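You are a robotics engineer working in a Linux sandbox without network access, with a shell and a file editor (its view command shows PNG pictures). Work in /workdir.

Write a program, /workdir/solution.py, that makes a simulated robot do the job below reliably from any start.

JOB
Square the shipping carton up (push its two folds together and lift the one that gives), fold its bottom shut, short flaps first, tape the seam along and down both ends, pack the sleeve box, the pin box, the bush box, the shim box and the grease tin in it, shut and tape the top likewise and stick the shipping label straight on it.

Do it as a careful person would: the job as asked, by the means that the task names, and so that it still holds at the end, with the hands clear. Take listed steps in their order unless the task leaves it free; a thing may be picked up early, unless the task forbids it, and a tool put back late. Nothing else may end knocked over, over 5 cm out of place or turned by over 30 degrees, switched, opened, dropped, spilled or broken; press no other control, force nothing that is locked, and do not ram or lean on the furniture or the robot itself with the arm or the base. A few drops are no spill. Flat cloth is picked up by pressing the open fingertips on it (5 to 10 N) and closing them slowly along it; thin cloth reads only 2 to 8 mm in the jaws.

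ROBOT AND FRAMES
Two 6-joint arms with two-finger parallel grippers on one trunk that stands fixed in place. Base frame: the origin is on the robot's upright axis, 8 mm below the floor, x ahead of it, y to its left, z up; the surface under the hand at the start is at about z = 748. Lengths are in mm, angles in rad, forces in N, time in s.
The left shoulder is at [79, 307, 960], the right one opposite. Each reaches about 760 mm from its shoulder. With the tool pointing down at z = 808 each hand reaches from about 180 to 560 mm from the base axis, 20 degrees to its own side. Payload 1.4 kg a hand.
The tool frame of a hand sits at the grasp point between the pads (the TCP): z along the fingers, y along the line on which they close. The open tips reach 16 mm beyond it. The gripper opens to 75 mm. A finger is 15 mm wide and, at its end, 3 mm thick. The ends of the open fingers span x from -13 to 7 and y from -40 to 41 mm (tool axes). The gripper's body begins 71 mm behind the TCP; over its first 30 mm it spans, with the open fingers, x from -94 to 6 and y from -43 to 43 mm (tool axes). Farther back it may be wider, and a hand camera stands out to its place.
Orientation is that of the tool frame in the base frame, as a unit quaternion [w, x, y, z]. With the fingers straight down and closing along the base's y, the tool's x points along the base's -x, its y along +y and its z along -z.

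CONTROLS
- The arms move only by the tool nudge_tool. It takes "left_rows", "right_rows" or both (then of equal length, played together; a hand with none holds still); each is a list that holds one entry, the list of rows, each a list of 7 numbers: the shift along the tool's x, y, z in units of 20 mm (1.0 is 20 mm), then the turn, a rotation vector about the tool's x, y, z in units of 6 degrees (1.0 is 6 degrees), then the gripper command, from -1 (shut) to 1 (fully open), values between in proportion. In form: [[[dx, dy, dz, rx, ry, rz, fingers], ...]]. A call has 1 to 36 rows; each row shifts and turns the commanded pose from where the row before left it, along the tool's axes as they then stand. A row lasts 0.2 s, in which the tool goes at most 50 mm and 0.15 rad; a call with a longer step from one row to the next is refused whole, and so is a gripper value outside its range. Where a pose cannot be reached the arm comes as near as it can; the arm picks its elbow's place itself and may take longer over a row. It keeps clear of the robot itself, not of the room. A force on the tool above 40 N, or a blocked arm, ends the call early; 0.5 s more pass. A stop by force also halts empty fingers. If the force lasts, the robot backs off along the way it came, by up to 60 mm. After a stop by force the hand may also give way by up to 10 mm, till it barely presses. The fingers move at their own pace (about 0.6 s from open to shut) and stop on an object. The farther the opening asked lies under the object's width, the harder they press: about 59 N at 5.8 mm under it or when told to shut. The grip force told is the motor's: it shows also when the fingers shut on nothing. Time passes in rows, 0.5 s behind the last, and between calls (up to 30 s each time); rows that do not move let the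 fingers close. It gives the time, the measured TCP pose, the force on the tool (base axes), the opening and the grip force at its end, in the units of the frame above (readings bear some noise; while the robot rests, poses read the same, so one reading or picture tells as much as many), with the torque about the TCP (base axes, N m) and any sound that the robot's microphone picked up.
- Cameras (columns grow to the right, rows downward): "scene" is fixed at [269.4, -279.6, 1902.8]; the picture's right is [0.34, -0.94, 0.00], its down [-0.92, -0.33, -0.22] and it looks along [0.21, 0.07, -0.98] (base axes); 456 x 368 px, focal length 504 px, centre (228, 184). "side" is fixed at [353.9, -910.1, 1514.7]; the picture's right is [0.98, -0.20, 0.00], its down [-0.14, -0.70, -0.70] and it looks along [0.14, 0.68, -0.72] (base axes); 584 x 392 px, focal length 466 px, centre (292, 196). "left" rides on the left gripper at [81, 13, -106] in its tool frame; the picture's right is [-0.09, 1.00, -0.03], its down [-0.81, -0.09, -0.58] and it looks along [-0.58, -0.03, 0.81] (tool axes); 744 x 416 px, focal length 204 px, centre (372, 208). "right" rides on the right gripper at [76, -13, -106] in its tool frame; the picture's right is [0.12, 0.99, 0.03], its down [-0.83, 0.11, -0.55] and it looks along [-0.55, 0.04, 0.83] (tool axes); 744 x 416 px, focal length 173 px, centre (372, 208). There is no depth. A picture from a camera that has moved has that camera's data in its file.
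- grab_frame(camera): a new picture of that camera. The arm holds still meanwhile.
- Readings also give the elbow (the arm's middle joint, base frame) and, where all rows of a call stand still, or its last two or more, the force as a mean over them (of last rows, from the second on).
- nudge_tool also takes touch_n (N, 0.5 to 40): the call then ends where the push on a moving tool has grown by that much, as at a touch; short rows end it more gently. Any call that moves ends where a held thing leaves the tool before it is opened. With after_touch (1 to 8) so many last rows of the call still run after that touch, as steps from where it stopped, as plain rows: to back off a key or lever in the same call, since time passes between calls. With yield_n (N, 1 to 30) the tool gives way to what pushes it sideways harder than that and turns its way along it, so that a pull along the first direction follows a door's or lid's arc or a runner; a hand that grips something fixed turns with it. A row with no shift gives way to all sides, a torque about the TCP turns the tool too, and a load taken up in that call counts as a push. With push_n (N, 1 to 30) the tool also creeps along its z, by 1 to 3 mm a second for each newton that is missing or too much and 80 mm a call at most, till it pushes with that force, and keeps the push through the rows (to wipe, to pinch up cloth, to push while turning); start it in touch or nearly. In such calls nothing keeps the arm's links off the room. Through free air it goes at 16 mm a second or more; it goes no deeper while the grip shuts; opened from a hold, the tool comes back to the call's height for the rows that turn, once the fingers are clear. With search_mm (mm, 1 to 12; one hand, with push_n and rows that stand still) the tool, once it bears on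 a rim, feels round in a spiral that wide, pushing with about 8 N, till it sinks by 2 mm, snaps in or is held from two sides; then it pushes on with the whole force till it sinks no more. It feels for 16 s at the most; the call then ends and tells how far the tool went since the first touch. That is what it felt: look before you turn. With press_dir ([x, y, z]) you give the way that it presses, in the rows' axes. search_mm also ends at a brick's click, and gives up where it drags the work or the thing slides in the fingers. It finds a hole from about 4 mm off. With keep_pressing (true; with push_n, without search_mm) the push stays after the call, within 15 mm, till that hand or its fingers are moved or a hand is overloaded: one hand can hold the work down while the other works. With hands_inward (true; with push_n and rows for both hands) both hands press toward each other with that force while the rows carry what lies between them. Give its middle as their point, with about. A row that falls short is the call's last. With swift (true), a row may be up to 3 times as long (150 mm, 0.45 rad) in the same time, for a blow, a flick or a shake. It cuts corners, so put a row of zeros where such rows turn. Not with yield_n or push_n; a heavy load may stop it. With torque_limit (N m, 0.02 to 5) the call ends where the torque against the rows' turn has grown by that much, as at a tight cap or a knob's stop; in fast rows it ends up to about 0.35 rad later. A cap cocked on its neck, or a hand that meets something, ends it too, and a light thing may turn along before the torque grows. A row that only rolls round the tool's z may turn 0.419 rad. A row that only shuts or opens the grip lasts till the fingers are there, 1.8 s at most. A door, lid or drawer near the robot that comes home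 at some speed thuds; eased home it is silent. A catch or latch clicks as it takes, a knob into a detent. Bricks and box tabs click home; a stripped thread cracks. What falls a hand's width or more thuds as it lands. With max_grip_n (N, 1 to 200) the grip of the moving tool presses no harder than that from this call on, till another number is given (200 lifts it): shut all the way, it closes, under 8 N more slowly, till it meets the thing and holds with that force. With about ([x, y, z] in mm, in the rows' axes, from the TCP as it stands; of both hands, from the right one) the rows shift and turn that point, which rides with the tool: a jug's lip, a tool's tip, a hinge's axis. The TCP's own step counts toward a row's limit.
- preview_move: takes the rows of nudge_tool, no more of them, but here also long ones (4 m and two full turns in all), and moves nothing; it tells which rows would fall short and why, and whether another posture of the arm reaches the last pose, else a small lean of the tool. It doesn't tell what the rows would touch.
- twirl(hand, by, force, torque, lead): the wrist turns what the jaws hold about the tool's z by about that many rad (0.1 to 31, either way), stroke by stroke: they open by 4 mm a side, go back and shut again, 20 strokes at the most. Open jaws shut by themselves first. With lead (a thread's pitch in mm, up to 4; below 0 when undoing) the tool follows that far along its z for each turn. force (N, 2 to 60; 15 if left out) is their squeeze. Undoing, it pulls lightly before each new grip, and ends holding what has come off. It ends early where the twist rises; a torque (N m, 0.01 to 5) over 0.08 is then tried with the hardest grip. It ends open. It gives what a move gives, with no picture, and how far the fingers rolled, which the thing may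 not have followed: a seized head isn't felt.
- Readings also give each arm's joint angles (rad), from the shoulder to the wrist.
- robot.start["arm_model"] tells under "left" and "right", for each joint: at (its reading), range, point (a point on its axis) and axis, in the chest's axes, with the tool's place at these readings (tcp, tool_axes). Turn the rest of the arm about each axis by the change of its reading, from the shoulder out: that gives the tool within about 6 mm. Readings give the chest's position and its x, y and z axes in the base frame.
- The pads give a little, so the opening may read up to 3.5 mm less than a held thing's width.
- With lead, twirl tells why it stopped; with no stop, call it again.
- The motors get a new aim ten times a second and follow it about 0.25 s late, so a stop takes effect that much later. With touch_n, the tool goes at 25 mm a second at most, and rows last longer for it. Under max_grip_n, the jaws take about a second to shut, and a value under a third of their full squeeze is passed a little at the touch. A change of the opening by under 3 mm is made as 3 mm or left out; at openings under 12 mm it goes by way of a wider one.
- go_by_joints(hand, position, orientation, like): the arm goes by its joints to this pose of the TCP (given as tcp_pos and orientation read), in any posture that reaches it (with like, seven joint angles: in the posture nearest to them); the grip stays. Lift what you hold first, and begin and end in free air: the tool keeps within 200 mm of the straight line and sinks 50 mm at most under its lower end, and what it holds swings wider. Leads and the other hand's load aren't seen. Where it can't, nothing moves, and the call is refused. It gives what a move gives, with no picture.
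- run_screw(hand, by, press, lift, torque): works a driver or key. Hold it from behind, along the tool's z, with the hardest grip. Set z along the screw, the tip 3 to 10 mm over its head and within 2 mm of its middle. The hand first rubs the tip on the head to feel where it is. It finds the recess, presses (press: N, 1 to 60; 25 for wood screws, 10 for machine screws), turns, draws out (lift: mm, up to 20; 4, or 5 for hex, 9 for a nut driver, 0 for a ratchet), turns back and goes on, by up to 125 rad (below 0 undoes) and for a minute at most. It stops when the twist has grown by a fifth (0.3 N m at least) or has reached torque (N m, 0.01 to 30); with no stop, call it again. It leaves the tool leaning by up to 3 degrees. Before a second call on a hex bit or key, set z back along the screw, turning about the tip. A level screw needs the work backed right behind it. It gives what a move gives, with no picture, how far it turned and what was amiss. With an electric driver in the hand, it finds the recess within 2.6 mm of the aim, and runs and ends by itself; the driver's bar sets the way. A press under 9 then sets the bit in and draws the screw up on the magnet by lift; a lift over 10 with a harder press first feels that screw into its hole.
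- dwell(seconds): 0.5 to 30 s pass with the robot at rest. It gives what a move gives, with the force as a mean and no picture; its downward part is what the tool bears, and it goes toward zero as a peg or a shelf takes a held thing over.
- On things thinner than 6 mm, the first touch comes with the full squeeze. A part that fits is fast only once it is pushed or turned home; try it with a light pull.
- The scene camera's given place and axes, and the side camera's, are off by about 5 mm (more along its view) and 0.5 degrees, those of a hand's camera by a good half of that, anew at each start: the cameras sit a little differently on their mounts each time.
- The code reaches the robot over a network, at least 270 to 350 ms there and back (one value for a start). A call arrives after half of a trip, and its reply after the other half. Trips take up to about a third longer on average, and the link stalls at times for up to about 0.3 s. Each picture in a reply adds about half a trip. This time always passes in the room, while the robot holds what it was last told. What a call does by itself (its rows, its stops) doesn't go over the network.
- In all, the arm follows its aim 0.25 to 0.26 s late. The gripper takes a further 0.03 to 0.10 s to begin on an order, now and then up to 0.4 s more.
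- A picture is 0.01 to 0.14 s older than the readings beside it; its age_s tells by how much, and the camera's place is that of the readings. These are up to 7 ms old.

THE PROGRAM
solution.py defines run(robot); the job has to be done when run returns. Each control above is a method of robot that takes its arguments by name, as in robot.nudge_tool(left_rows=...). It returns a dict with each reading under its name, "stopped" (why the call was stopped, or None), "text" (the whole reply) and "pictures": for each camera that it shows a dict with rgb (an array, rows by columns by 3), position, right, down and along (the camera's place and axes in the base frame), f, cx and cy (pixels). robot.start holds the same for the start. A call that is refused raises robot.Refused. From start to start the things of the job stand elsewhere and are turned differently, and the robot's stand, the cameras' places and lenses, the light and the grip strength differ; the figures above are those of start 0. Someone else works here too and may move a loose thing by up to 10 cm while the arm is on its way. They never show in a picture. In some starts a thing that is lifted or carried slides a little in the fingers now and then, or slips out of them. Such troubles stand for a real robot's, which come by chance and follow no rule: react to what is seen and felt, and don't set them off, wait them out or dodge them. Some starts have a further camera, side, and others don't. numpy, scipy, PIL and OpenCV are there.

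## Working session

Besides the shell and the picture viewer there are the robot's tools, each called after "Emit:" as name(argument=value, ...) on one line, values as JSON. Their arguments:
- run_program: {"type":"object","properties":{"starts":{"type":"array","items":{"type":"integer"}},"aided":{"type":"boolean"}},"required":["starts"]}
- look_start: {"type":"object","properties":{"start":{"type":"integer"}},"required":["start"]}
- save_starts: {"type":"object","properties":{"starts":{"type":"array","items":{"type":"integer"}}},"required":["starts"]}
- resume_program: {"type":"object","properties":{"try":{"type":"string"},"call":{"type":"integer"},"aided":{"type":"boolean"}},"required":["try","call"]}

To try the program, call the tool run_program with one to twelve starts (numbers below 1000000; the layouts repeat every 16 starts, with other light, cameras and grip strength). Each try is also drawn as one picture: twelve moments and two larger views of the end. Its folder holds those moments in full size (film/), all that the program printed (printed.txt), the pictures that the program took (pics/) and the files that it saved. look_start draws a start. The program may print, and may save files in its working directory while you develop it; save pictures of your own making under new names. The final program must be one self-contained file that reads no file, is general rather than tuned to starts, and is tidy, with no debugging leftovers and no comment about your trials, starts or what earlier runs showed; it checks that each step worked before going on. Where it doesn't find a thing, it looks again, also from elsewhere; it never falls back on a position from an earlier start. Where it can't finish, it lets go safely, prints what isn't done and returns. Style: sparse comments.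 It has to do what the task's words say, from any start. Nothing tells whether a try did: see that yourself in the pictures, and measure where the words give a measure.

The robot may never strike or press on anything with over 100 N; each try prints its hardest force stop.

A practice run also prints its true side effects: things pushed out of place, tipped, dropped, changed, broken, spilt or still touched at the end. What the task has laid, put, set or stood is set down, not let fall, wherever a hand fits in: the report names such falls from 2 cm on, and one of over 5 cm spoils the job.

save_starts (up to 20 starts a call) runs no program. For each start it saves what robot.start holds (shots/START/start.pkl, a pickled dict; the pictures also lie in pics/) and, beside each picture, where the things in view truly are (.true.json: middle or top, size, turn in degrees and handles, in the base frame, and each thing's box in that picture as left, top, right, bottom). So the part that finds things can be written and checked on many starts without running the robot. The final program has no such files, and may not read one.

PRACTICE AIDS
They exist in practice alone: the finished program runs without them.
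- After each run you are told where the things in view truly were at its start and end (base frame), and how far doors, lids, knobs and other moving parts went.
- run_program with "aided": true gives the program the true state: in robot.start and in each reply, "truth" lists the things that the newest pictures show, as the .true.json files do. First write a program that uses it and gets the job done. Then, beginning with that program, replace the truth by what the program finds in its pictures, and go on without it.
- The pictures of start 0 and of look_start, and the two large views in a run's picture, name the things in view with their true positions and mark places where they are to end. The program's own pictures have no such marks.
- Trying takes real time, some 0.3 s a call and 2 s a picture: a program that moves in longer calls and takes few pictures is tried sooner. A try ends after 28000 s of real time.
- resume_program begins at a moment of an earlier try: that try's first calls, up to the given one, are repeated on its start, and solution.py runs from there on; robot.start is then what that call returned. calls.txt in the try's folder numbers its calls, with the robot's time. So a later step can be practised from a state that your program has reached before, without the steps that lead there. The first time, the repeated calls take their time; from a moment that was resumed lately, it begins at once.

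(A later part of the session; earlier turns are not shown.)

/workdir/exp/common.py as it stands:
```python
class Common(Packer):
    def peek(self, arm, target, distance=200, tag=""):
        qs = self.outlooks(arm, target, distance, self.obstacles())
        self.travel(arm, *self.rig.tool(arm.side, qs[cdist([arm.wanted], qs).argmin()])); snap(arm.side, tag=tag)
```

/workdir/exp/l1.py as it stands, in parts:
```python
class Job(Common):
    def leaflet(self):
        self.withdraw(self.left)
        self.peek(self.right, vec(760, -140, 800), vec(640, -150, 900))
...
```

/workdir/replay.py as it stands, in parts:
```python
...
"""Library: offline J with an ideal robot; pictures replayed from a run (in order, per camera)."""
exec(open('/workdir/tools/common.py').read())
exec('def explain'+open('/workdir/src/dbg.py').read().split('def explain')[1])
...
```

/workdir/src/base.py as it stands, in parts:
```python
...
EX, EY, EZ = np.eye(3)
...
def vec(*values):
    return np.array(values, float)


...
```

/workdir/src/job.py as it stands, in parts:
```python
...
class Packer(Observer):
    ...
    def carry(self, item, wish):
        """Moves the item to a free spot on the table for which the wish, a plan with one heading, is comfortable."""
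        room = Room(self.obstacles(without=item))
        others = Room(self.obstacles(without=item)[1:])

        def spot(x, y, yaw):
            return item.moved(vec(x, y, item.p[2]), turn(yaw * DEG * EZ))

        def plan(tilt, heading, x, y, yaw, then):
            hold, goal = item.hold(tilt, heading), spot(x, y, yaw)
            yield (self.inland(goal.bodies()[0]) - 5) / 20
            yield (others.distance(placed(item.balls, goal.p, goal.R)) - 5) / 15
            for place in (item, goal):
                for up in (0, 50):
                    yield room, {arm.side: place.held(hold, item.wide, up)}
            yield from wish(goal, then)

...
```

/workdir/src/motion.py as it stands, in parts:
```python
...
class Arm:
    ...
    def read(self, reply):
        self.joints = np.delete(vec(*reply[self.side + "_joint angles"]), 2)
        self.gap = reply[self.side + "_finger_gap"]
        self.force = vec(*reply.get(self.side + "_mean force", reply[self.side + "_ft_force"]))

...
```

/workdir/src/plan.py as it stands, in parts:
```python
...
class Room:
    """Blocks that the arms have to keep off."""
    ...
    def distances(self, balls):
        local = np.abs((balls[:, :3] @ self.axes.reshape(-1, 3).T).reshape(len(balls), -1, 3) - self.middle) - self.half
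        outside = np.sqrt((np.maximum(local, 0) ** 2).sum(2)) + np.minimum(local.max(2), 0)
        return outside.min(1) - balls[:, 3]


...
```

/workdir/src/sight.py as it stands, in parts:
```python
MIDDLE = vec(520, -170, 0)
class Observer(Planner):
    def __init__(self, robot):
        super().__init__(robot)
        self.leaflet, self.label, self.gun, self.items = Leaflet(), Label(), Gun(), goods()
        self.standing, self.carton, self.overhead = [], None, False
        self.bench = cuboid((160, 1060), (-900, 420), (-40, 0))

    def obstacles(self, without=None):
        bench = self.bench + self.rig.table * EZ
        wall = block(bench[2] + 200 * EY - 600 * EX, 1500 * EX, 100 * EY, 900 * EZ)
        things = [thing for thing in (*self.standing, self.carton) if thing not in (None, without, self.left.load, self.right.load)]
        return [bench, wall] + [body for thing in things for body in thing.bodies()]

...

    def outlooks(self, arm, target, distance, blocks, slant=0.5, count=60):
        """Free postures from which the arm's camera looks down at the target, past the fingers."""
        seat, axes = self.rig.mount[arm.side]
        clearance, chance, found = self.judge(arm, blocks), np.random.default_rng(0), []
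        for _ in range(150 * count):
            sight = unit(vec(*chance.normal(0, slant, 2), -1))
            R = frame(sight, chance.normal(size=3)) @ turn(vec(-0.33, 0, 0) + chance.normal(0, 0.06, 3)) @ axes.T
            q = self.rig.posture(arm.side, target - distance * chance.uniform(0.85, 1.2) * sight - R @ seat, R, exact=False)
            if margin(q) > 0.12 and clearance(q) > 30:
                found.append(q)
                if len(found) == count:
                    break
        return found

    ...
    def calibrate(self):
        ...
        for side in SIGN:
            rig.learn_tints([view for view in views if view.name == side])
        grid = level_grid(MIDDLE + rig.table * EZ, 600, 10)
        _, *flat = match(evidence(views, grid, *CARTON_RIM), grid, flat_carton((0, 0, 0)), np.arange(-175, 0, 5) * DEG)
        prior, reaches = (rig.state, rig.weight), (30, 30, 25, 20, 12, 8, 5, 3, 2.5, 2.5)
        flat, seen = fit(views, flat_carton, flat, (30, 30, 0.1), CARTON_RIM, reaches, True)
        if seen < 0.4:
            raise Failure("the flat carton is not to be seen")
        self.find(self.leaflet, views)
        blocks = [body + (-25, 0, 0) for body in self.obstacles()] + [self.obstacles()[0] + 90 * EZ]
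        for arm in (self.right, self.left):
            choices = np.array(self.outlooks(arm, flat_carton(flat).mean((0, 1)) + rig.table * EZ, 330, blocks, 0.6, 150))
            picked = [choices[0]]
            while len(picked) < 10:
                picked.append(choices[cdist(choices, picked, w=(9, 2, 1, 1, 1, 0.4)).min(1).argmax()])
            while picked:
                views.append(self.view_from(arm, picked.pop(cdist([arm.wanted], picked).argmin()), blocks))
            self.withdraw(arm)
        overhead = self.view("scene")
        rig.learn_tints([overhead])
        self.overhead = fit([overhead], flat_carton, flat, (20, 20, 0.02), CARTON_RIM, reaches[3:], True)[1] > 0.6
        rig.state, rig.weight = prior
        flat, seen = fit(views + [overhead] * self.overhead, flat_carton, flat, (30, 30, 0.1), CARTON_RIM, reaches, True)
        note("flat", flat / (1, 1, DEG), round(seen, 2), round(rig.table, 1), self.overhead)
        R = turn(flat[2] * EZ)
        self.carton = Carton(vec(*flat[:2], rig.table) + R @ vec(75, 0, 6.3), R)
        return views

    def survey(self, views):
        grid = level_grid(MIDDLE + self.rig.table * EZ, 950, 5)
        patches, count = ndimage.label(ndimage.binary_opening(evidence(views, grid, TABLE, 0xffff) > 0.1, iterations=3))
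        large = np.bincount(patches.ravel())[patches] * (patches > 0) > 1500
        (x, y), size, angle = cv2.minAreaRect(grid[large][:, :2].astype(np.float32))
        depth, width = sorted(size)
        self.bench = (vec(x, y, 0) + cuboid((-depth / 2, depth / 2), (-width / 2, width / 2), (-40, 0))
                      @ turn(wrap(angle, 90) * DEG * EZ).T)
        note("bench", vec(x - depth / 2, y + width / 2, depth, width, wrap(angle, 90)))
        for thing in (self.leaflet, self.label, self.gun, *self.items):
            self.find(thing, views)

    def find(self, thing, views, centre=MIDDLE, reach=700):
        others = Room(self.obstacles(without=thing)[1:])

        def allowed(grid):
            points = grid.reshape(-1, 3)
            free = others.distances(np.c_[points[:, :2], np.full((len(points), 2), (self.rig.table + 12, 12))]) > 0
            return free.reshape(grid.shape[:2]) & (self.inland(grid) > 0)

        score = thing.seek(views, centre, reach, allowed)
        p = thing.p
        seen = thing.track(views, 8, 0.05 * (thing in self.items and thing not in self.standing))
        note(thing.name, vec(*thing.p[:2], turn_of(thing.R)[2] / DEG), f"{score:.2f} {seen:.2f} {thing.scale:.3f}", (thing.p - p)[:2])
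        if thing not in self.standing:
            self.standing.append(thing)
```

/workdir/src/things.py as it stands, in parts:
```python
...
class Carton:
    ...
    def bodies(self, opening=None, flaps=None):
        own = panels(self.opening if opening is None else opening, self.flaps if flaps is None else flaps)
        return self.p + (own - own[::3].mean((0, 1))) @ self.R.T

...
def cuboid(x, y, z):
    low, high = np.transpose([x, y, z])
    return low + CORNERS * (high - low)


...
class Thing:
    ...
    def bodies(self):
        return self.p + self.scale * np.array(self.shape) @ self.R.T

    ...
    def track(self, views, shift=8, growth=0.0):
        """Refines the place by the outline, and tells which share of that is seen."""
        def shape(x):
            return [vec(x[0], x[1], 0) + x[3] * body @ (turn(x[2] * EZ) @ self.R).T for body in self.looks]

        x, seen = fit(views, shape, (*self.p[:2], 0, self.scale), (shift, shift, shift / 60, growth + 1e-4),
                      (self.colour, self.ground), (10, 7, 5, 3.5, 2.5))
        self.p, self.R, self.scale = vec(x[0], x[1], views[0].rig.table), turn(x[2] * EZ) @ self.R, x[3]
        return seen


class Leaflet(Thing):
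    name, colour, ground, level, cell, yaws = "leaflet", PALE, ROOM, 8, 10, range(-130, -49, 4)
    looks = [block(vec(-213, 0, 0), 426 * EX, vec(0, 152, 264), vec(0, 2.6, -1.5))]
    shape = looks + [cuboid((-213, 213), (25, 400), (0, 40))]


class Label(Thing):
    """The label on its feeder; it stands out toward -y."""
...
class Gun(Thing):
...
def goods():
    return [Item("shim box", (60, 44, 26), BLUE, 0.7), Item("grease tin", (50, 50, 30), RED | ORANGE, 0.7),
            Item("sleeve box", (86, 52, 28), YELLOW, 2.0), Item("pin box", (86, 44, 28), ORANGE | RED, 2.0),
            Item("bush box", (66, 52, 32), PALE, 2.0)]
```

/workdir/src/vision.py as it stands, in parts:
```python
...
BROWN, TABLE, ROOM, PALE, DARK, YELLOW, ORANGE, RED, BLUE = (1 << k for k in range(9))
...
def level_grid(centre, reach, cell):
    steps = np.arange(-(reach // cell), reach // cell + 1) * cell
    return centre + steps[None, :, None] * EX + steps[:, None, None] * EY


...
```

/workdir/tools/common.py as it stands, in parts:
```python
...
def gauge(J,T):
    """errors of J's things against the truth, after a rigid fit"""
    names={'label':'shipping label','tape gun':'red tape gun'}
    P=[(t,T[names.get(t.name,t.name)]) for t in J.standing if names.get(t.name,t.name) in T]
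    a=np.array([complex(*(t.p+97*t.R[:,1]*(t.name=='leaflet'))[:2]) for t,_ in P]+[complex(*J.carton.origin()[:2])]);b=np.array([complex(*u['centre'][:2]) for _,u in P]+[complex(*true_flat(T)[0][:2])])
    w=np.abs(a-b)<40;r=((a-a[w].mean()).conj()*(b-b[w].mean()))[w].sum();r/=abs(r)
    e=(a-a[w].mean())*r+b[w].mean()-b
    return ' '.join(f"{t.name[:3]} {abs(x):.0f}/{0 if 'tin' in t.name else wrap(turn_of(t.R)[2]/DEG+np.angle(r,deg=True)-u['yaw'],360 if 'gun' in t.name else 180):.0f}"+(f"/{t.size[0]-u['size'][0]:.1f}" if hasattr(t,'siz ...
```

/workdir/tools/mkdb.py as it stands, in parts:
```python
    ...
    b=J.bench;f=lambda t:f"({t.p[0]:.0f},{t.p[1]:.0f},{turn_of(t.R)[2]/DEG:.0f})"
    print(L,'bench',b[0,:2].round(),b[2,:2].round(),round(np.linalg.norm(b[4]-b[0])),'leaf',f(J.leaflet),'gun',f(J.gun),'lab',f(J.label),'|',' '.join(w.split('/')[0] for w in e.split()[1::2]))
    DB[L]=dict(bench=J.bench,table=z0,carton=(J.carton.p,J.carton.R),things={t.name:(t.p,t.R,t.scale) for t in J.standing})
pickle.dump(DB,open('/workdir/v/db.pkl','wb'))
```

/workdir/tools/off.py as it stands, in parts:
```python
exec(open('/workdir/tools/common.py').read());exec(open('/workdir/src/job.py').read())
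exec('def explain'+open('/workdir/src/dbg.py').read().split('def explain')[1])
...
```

```bash
cd /workdir && python3 - <<'E'
s=open('src/things.py').read()
s=s.replace('''class Leaflet(Thing):''','''class Bench(Thing):
    """The table, with the wall to its left."""

    name, colour, ground, level, cell, yaws = "table", TABLE, ROOM | DARK | PALE, 0, 15, range(-20, 21, 2)
    looks = [cuboid((-350, 350), (-700, 700), (-25, 0))]
    shape = looks + [cuboid((-1000, 350), (900, 1000), (0, 900))]

    def inland(self, points):
        return ((350, 700) - np.abs((points - self.p) @ self.R)[..., :2]).min(-1)


class Leaflet(Thing):''').replace("(10, 7, 5, 3.5, 2.5))","(14, 10, 7, 5, 3.5, 2.5))")
open('src/things.py','w').write(s)
s=open('src/sight.py').read()
a=s.index("        self.leaflet, self.label");b=s.index("    def outlooks")
s=s[:a]+'''        self.bench, self.leaflet, self.label, self.gun, self.items = Bench(), Leaflet(), Label(), Gun(), goods()
        self.standing, self.carton, self.overhead = [], None, False

    def obstacles(self, *without):
        without += self.left.load, self.right.load
        return [body for thing in self.standing if thing not in without for body in thing.bodies()]

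'''+s[b:]
a=s.index("        grid = level_grid(MIDDLE + self.rig.table * EZ, 950");b=s.index("        for thing in (self.leaflet, self.label")
s=s[:a]+s[b:].replace("(self.leaflet, self.label, self.gun","(self.bench, self.leaflet, self.label, self.gun")
s=s.replace('''        self.find(self.leaflet, views)
        blocks = [body + (-25, 0, 0) for body in self.obstacles()] + [self.obstacles()[0] + 90 * EZ]
''','''        self.find(self.bench, views, reach=1100)
        self.find(self.leaflet, views)
        blocks = [*(self.bench.bodies() + 90 * EZ), *(self.leaflet.bodies() - 30 * EX)]
''').replace('''6.3), R)
''','''6.3), R)
        self.standing.append(self.carton)
''')
s=s.replace('''            self.find(thing, views)
''','''            self.find(thing, views, reach=1100 if thing is self.bench else 700)
''')
s=s.replace('''        others = Room(self.obstacles(without=thing)[1:])

        def allowed(grid):
            points = grid.reshape(-1, 3)
            free = others.distances(np.c_[points[:, :2], np.full((len(points), 2), (self.rig.table + 12, 12))]) > 0
            return free.reshape(grid.shape[:2]) & (self.inland(grid) > 0)
''','''        def allowed(grid):
            if thing is self.bench:
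                return True
            balls = np.c_[grid.reshape(-1, 3)[:, :2], np.full((grid.size // 3, 2), (self.rig.table + 13, 12))]
            return (Room(self.obstacles(thing)).distances(balls).reshape(grid.shape[:2]) > 0) & (self.bench.inland(grid) > 0)
''')
open('src/sight.py','w').write(s)
s=open('src/job.py').read()
s=s.replace("obstacles(without=item)[1:]","obstacles(item, self.bench)").replace("obstacles(without=","obstacles(").replace("self.inland(goal.bodies()[0])","self.bench.inland(goal.bodies()[0]).min()")
open('src/job.py','w').write(s)
s=open('tools/mkdb.py').read()
s=s.replace("6.3),R)","6.3),R);J.standing.append(J.carton)").replace("b[0,:2].round(),b[2,:2].round(),round(np.linalg.norm(b[4]-b[0]))","f(b),round(400-b.inland(vec(400,-200,0)))").replace("bench=J.bench,","").replace("for t in J.standing}","for t in J.standing if t is not J.carton}")
open('tools/mkdb.py','w').write(s)
s=open('tools/common.py').read().replace("for t in J.standing if names","for t in J.standing if t is not J.carton and names")
open('tools/common.py','w').write(s)
E
python3 tools/mkdb.py
```

```text
0 bench (648,-330,0) 297 leaf (726,-349,-90) gun (506,-649,-47) lab (618,-21,-89) | 2 1 0 1 2 4 2
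1 bench (542,-280,-2) 195 leaf (634,-337,-90) gun (396,-552,16) lab (517,45,-87) | 1 2 2 1 2 1 2
2 bench (611,-215,-3) 261 leaf (683,-242,-94) gun (448,-542,54) lab (599,92,-94) | 1 1 1 3 2 2 3
3 bench (637,-342,-4) 296 leaf (757,-310,-88) gun (481,-671,1) lab (621,-55,-68) | 0 2 1 2 1 2 2
4 bench (718,-279,0) 368 leaf (792,-300,-90) gun (586,-604,-3) lab (689,29,-90) | 2 2 3 12 1 1 5
5 bench (590,-113,7) 249 leaf (688,-47,-85) gun (538,-469,-28) lab (432,133,-79) | 1 0 2 3 2 2 1
6 bench (684,-178,-2) 332 leaf (759,-201,-92) gun (536,-492,-20) lab (667,138,-92) | 0 1 2 1 1 1 2
7 bench (583,-197,4) 233 leaf (640,-166,-88) gun (434,-537,-33) lab (575,121,-85) | 1 0 1 1 2 2 3
8 bench (699,-187,-1) 349 leaf (791,-199,-95) gun (645,-532,38) lab (732,102,-60) | 2 2 4 2 3 1 2
9 bench (656,-228,6) 302 leaf (740,-136,-77) gun (569,-534,48) lab (579,40,-74) | 2 2 1 0 1 2 1
10 bench (621,-259,-1) 272 leaf (696,-284,-91) gun (466,-590,57) lab (599,51,-91) | 2 7 2 2 2 1 1
11 bench (591,-352,-5) 253 leaf (630,-366,-87) gun (454,-723,38) lab (613,-49,-95) | 2 1 2 0 2 2 0
12 bench (614,-356,-4) 275 leaf (685,-385,-94) gun (438,-686,40) lab (605,-46,-94) | 2 10 1 2 3 2 1
13 bench (570,-322,3) 212 leaf (632,-351,-95) gun (472,-681,-13) lab (522,-1,-99) | 1 1 0 0 0 1 0
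14 bench (664,-205,-0) 314 leaf (749,-286,-82) gun (514,-564,57) lab (691,65,-81) | 2 4 2 2 2 1 11 1
15 bench (631,-225,5) 278 leaf (707,-159,-86) gun (562,-586,40) lab (561,33,-92) | 2 1 0 3 2 3 3
```

```bash
cd /workdir && wc -l src/*.py exp/common.py && cat src/base.py src/vision.py
```

```text
  115 src/base.py
  108 src/dbg.py
  459 src/job.py
  201 src/motion.py
  205 src/plan.py
   92 src/sight.py
  208 src/things.py
  249 src/vision.py
    4 exp/common.py
 1641 total
import copy
import functools
import math

import cv2
import numpy as np
from scipy import ndimage
from scipy.optimize import least_squares
from scipy.spatial.distance import cdist
from scipy.spatial.transform import Rotation

DEG = math.pi / 180
EX, EY, EZ = np.eye(3)
SIGN = {"left": -1, "right": 1}
LIMITS = np.array([[-2.583, 3.019], [-1.535, 2.059], [0.035, 3.054],
                   [-1.535, 1.535], [0.035, 3.106], [-2.059, 2.059]])
UPPER, FORE, FORE_BEND, WRIST = 264.0, 252.24, 0.2401, 74.0
HAND = np.array([44.0, 0.0, 166.3])
STIFFNESS = np.array([80.0, 80.0, 80.0, 10.0, 10.0, 10.0])
WRIST_DELAY = np.array([0, 0, 0, 0.6, 0.6, 0.6])
GEAR_GIVE = np.array([0.0008, 0.0012, 0.0006, 0.007, 0.009, 0.008])


class Failure(Exception):
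    pass


class NoRoom(Failure):
    pass


def vec(*values):
    return np.array(values, float)


def unit(v):
    return np.asarray(v, float) / np.linalg.norm(v)


def wrap(angle, period=2 * math.pi):
    return (angle + period / 2) % period - period / 2


def turn(rotvec):
    return cv2.Rodrigues(np.asarray(rotvec, float))[0]


def turn_of(R):
    return Rotation.from_matrix(R).as_rotvec()


def frame(z, x):
    z = unit(z)
    x = unit(x - (x @ z) * z)
    return np.column_stack([x, np.cross(z, x), z])


def arm_points(side, q):
    s = SIGN[side]
    radial = vec(math.cos(q[0]), s * math.sin(q[0]), 0)
    points = [vec(60, -300 * s, 960) + 20 * radial]
    for length, a in ((UPPER, q[1]), (FORE, q[1] + q[2] - FORE_BEND), (WRIST, q[1] + q[2] + q[3])):
        points.append(points[-1] + length * (math.sin(a) * radial + math.cos(a) * EZ))
    return points


def forward(side, q):
    s = SIGN[side]
    R = (turn(s * q[0] * EZ) @ turn((q[1] + q[2] + q[3]) * EY)
         @ turn(s * (q[4] - math.pi / 2) * EX) @ turn(s * q[5] * EZ))
    return arm_points(side, q)[-1] + R @ HAND, R


def inverse(side, p, R):
    s = SIGN[side]
    w = p - R @ HAND - (60, -300 * s, 960)
    heading = math.atan2(w[1], w[0])
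    c, n = math.cos(heading), math.sin(heading)
    M = np.array([[c, n, 0], [-n, c, 0], [0, 0, 1]]) @ R
    pitch = math.atan2(M[0, 2], M[2, 2]) % (2 * math.pi)
    lean = -math.asin(max(-1, min(1, M[1, 2])))
    roll = math.atan2(M[1, 0], M[1, 1])
    r = math.hypot(w[0], w[1]) - 20 - WRIST * math.sin(pitch)
    h = w[2] - WRIST * math.cos(pitch)
    cosine = (r * r + h * h - UPPER ** 2 - FORE ** 2) / (2 * UPPER * FORE)
    bend = math.acos(max(-1, cosine)) if cosine < 1 else 3 * (1 - cosine)
    shoulder = math.atan2(r, h) - math.atan2(FORE * math.sin(bend), UPPER + FORE * math.cos(bend))
    elbow = bend + FORE_BEND
    return vec(s * heading, shoulder, elbow, pitch - shoulder - elbow, math.pi / 2 + s * lean, s * roll)


def margin(q):
    """How far (rad) the joints stay from their ends and from the stretched arm."""
    return min((q - LIMITS[:, 0]).min(), (LIMITS[:, 1] - q).min(), q[2] - FORE_BEND - 0.25)


def jacobian(side, q):
    """Shift (mm) and turn of the tool for each joint's turn."""
    s = SIGN[side]
    p, R = forward(side, q)
    shoulder, elbow, wrist, hand = arm_points(side, q)
    across = vec(-s * math.sin(q[0]), math.cos(q[0]), 0)
    axes = np.array([s * EZ, across, across, across, s * np.cross(across, hand - wrist) / WRIST, s * R[:, 2]])
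    origins = np.array([(60, -300 * s, 960), shoulder, elbow, wrist, hand, hand])
    return np.vstack([np.cross(axes, p - origins).T, axes.T])


def gravity(side, q):
    """Torque (N m) of the arm's own weight at each joint."""
    shoulder, elbow, wrist, hand = arm_points(side, q)
    p, R = forward(side, q)
    arms = np.array([(shoulder + elbow) / 2, (elbow + wrist) / 2, hand, p + R @ vec(-35, 0, -95)]) - p
    wrenches = np.c_[np.zeros((4, 2)), -np.ones(4), -arms[:, 1], arms[:, 0], np.zeros(4)]
    carried = np.arange(6) < vec(2, 3, 4, 6)[:, None]
    return vec(12.2, 8.3, 7.5, 6.9) @ (wrenches @ jacobian(side, q) * carried) / 1000
SLACK = [0.3] * 3 + [0.001] * 3, [0.8] * 3 + [0.004] * 3
CORNERS = np.array([[i, j, k] for i in (0, 1) for j in (0, 1) for k in (0, 1)], float)
BROWN, TABLE, ROOM, PALE, DARK, YELLOW, ORANGE, RED, BLUE = (1 << k for k in range(9))


def block(origin, a, b, c):
    return origin + CORNERS @ np.array([a, b, c])


def camera_pose(picture):
    U, _, V = np.linalg.svd(np.array([picture["right"], picture["down"], picture["along"]]).T)
    return vec(*picture["position"]), U @ V


def cluster(values, centre, radii=(0.18, 0.12, 0.08, 0.06)):
    for radius in radii:
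        near = values[np.abs(values - centre) < radius]
        if len(near) > 100:
            centre = complex(np.median(near.real), np.median(near.imag))
    return centre


class Rig:
    """Estimates of the joints' offsets, the seats and tints of the cameras, and the table's height."""

    PART = {"left": slice(0, 17), "right": slice(17, 34), "scene": slice(34, 40)}

    def __init__(self, start):
        self.mount, self.tints = {}, dict.fromkeys(self.PART, (0.01 - 0.06j, 0.2 - 0.34j, -0.24 - 0.23j))
        for side in SIGN:
            p, R = forward(side, np.delete(start[side + "_joint angles"], 2))
            eye, axes = camera_pose(start["pictures"][side])
            self.mount[side] = R.T @ (eye - p), R.T @ axes
        arm = [0.02, 0.03, 0.04, 0.06, 0.03, 0.035, 3, 3, 4, 0.005, 0.005, 0.005, 4, 3, 3, 0.005, 0.006]
        trunk = np.zeros((5, 41))
        trunk[:, 12:17] = trunk[:, 29:34] = np.diag([12, 5, 5, 0.01, 0.025])
        self.state = np.r_[np.zeros(40), 740.0]
        self.weight = np.linalg.inv(np.diag(vec(*arm, *arm, 5, 5, 10, 0.009, 0.009, 0.009, 8) ** 2) + trunk.T @ trunk)

    @property
    def table(self):
        return self.state[-1]

    def tool(self, side, q, state=None, weight=None):
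        """Where the tool truly is at these joint readings."""
        x = (self.state if state is None else state)[self.PART[side]]
        p, R = forward(side, q + x[:6] + GEAR_GIVE * (gravity(side, q) if weight is None else weight))
        lean, foot = turn([x[15], x[16], 0]), vec(60, 0, 900)
        return foot + x[12:15] + lean @ (p - foot), lean @ R

    def posture(self, side, p, R, exact=True):
        """The joint readings at which the tool truly has this pose."""
        x = self.state[self.PART[side]]
        lean, foot = turn([x[15], x[16], 0]), vec(60, 0, 900)
        q = inverse(side, foot + lean.T @ (p - foot - x[12:15]), lean.T @ R) - x[:6]
        return q - GEAR_GIVE * gravity(side, q) if exact else q

    def learn_tints(self, views):
        tint, light = np.array([v.tint for v in views]), np.array([v.light for v in views])
        white, card, table = self.tints[views[0].name]
        self.tints[views[0].name] = (cluster(tint[light > np.percentile(light, 96)], white),
                                     cluster(tint[(light > 40) & (tint.real > 0.08)], card),
                                     cluster(tint[(light > 50) & (tint.real < -0.1) & (tint.imag < -0.08)], table))

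    def eye(self, view, state):
        x = state[self.PART[view.name]]
        if view.name == "scene":
            return view.given[0] + x[:3], turn(x[3:]) @ view.given[1]
        p, R = self.tool(view.name, view.joints, state, view.weight)
        seat, axes = self.mount[view.name]
        return p + R @ (seat + x[6:9]), R @ turn(x[9:12]) @ axes


class View:
    def __init__(self, rig, name, picture):
        self.rig, self.name = rig, name
        self.given = camera_pose(picture)
        self.f, self.centre = picture["f"], vec(picture["cx"] - 0.5, picture["cy"] - 0.5)
        self.rgb = cv2.GaussianBlur(np.asarray(picture["rgb"], np.float32), (0, 0), 0.7)
        red, green, blue = np.moveaxis(np.log(self.rgb + 6), 2, 0)
        self.tint, self.light = red - green + 1j * (blue - green), self.rgb.mean(2)
        if name in SIGN:
            seat, axes = rig.mount[name]
            R = self.given[1] @ axes.T
            self.joints = inverse(name, self.given[0] - R @ seat, R)
            self.weight = gravity(name, self.joints)
        self.p, self.R = rig.eye(self, rig.state)

    def colours(self):
        """The colours that each pixel may have, as bits."""
        white, card, table = self.rig.tints[self.name]
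        step, tint = abs(card - white), self.tint - white
        hue, strength, lit = np.angle(tint, deg=True), np.abs(tint) / step, self.light > 22
        green = (np.abs(self.tint - table) < 0.36 * step) & lit
        usual = np.median(self.light[green] if green.mean() > 0.02 else self.light)
        tests = [(np.abs(self.tint - card) < 0.5 * step) & lit, green, (tint.real < -0.33 * step) & lit | green,
                 (strength < 0.42) & (self.light > usual), (strength < 0.8) & (self.light < 0.75 * usual) & ~green,
                 (np.abs(hue + 84) < 19) & (strength > 1.55), (np.abs(hue + 44) < 25) & (strength > 1.7),
                 (np.abs(hue - 4) < 27) & (strength > 1.2), (np.abs(hue - 135) < 27) & (strength > 1)]
        return sum(test.astype(np.uint16) << k for k, test in enumerate(tests))

    def colours_at(self, pixels):
        index = np.clip(np.rint(pixels), 0, np.array(self.light.shape[::-1]) - 1).astype(int)
        return self.colours[index[..., 1], index[..., 0]] * self.shows(pixels, 0)

    def project(self, points):
        d = (points - self.p) @ self.R
        return d[..., :2] / np.maximum(d[..., 2:], 5) * self.f + self.centre

    def ray(self, pixels):
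        d = (pixels - self.centre) / self.f
        return d @ self.R.T[:2] + self.R[:, 2]

    def on_level(self, pixels, z):
        d = self.ray(pixels)
        return self.p + d * (z - self.p[2]) / np.minimum(d[..., 2:], -1e-3)

    def shows(self, pixels, border=2):
        return ((pixels >= border) & (pixels < np.array(self.rgb.shape[1::-1]) - 1 - border)).all(-1)

    def sample(self, pixels):
        pixels = pixels.astype(np.float32)
        return cv2.remap(self.rgb, pixels[..., 0], pixels[..., 1], cv2.INTER_LINEAR, borderMode=cv2.BORDER_CONSTANT)


def level_grid(centre, reach, cell):
    steps = np.arange(-(reach // cell), reach // cell + 1) * cell
    return centre + steps[None, :, None] * EX + steps[:, None, None] * EY


def evidence(views, points, inside, outside, doubt=1):
    """From 1 where the views show these points in one kind of colour, to -1 for the other."""
    colours = np.array([view.colours_at(view.project(points)) for view in views])
    pro = (colours & inside > 0).sum(0)
    contra = doubt * ((colours & outside > 0) & (colours & inside == 0)).sum(0)
    return ((pro - contra) / (pro + contra + 0.3)).astype(np.float32)


def match(field, grid, bodies, yaws, allowed=True):
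    """The score, place and yaw at which the bodies' footprint stands out best from a field on a level grid."""
    cell = grid[0, 1, 0] - grid[0, 0, 0]
    half = int(max(np.linalg.norm(body[:, :2], axis=1).max() for body in bodies) / cell) + 5
    results = []
    for yaw in yaws:
        inner = np.zeros((2 * half + 1,) * 2, np.uint8)
        for body in bodies:
            cv2.fillConvexPoly(inner, cv2.convexHull(np.rint((body @ turn(yaw * EZ).T)[:, :2] / cell + half).astype(np.int32)), 1)
        ring = cv2.dilate(inner, np.ones((7, 7), np.uint8)) - inner
        scores = cv2.filter2D(field, -1, (2 * inner / inner.sum() - ring / ring.sum()) / 3, borderType=cv2.BORDER_CONSTANT)
        best = np.unravel_index(np.where(allowed, scores, -1).argmax(), scores.shape)
        results.append((scores[best], *grid[best][:2], yaw))
    return max(results)


def outline(view, bodies, spacing=5):
    """Points on the common outline of convex bodies: two corners, the share between them and the normal."""
    found, hulls, first = [], [], 0
    for body in bodies:
        pixels = view.project(body)
        depth = (body - view.p) @ view.R[:, 2]
        a = cv2.convexHull(pixels.astype(np.float32), returnPoints=False)[:, 0]
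        b = np.roll(a, -1)
        length = np.linalg.norm(pixels[b] - pixels[a], axis=1) + 1e-9
        normals = (pixels[b] - pixels[a])[:, ::-1] * (1, -1) / length[:, None]
        hulls.append((normals, (normals * pixels[a]).sum(1)))
        for i, j, count, normal in zip(a, b, np.minimum(length / spacing + 0.5, 40).astype(int), normals):
            if min(depth[i], depth[j]) > 5:
                found += [(first + i, first + j, (k + 0.5) / count, *normal) for k in range(count)]
        first += len(body)
    found = np.array(found).reshape(-1, 5)
    pixels = view.project(between(np.vstack(bodies), found)) + 0.05 * found[:, 3:]
    keep = view.shows(pixels, 3)
    for normals, distances in hulls:
        keep &= (pixels @ normals.T - distances).max(1) > 0
    return found[keep]


def between(corners, marks):
    a, b = corners[..., marks[:, 0].astype(int), :], corners[..., marks[:, 1].astype(int), :]
    return a + marks[:, 2:3] * (b - a)


def find_edges(view, pixels, normals, reach, rim):
    """How far along each normal the nearest fitting edge lies, and whether there is one."""
    steps = np.arange(-math.ceil(reach) - 3, math.ceil(reach) + 3.1, 0.5)
    lines = pixels[:, None] + steps[:, None] * normals[:, None]
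    colours, kinds = view.sample(lines), view.colours_at(lines)
    inner, outer = colours[:, :-12], colours[:, 12:]
    slope = ((colours[:, 4:-8] - colours[:, 8:-4]) * (inner - outer)).sum(2)
    slope /= np.linalg.norm(inner - outer, axis=2) + 1
    peak = (kinds[:, 1:-13] & rim[0] > 0) & (kinds[:, 13:-1] & rim[1] > 0) & (kinds[:, 13:-1] & rim[0] == 0)
    peak &= (slope[:, 1:-1] >= slope[:, :-2]) & (slope[:, 1:-1] > slope[:, 2:])
    best = (peak * slope[:, 1:-1] / (1 + (steps[7:-7] / reach) ** 2)).argmax(1)
    rows = np.arange(len(pixels))
    before, top, after = (slope[rows, best + k] for k in range(3))
    return steps[best + 7] + 0.25 * (before - after) / np.minimum(before - 2 * top + after, -1e-3), peak[rows, best]


def fit(views, shape, guess, spread, rim, reaches, learn=False):
    """Fits the parameters of a shape, and with learn the rig's, to its outline; gives them and the share seen."""
    rig, guess = views[0].rig, np.asarray(guess, float)
    size, fixed = len(guess), len(rig.state)
    start = np.r_[rig.state, guess, np.zeros(6 * len(views))]
    prior = np.diag(np.r_[np.full(fixed, 1e-3), spread, np.ravel([SLACK[view.name in SIGN] for view in views])] ** -2.0)
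    if learn:
        prior[:fixed, :fixed] = rig.weight
    x, own = start.copy(), slice(fixed, fixed + size)
    for reach in reaches:
        table = x[fixed - 1] * EZ
        bodies = [body + table for body in shape(x[own])]
        corners = np.vstack(bodies)
        motion = np.array([0 * corners + EZ] + [(np.vstack(shape(x[own] + d)) + table - corners) / 1e-4
                                                for d in 1e-4 * np.eye(size)])
        systems, seen, expected = [], 0, 1
        for k, view in enumerate(views):
            free = fixed + size + 6 * k + np.arange(6)
            part = np.arange(fixed)[rig.PART[view.name] if learn else slice(0)]
            p, R = rig.eye(view, x)
            nudged = [rig.eye(view, x[:fixed] + 1e-5 * (np.arange(fixed) == i)) for i in part]
            twists = np.reshape([np.r_[p2 - p, (R2 @ R.T)[(2, 0, 1), (1, 2, 0)]] for p2, R2 in nudged], (-1, 6)) / 1e-5
            view.p, view.R = p + x[free[:3]], turn(x[free[3:]]) @ R
            marks = outline(view, bodies)
            expected += len(marks)
            if not len(marks):
                continue
            miss, found = find_edges(view, view.project(between(corners, marks)), marks[:, 3:], reach, rim)
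            marks, miss = marks[found], miss[found]
            seen += np.sum(np.abs(miss) < 1.2)
            arm = between(corners, marks) - view.p
            d = arm @ view.R
            pull = np.c_[marks[:, 3:], -(marks[:, 3:] * d[:, :2]).sum(1) / d[:, 2]] * view.f / d[:, 2:] @ view.R.T
            by_eye = -np.c_[pull, np.cross(arm, pull)]
            J = np.c_[by_eye @ twists.T, (between(motion, marks) * pull).sum(2).T, by_eye]
            systems.append((np.r_[part, fixed - 1:fixed + size, free], J, miss))
        step = np.zeros(len(x))
        for scale in (reach, reach / 2, reach / 4, reach / 5):
            H, g = prior.copy(), prior @ (start - x)
            for index, J, miss in systems:
                weight = 1 / (1 + ((miss - J @ step[index]) / scale) ** 2) / max(0.7, reach / 5) ** 2
                H[np.ix_(index, index)] += J.T * weight @ J
                g[index] += J.T @ (weight * miss)
            step = np.linalg.solve(H, g)
        x += step
    if learn:
        rig.state, rig.weight = x[:fixed], np.linalg.inv(np.linalg.inv(H)[:fixed, :fixed])
    for view in views:
        view.p, view.R = rig.eye(view, rig.state)
    return x[own], seen / expected
```

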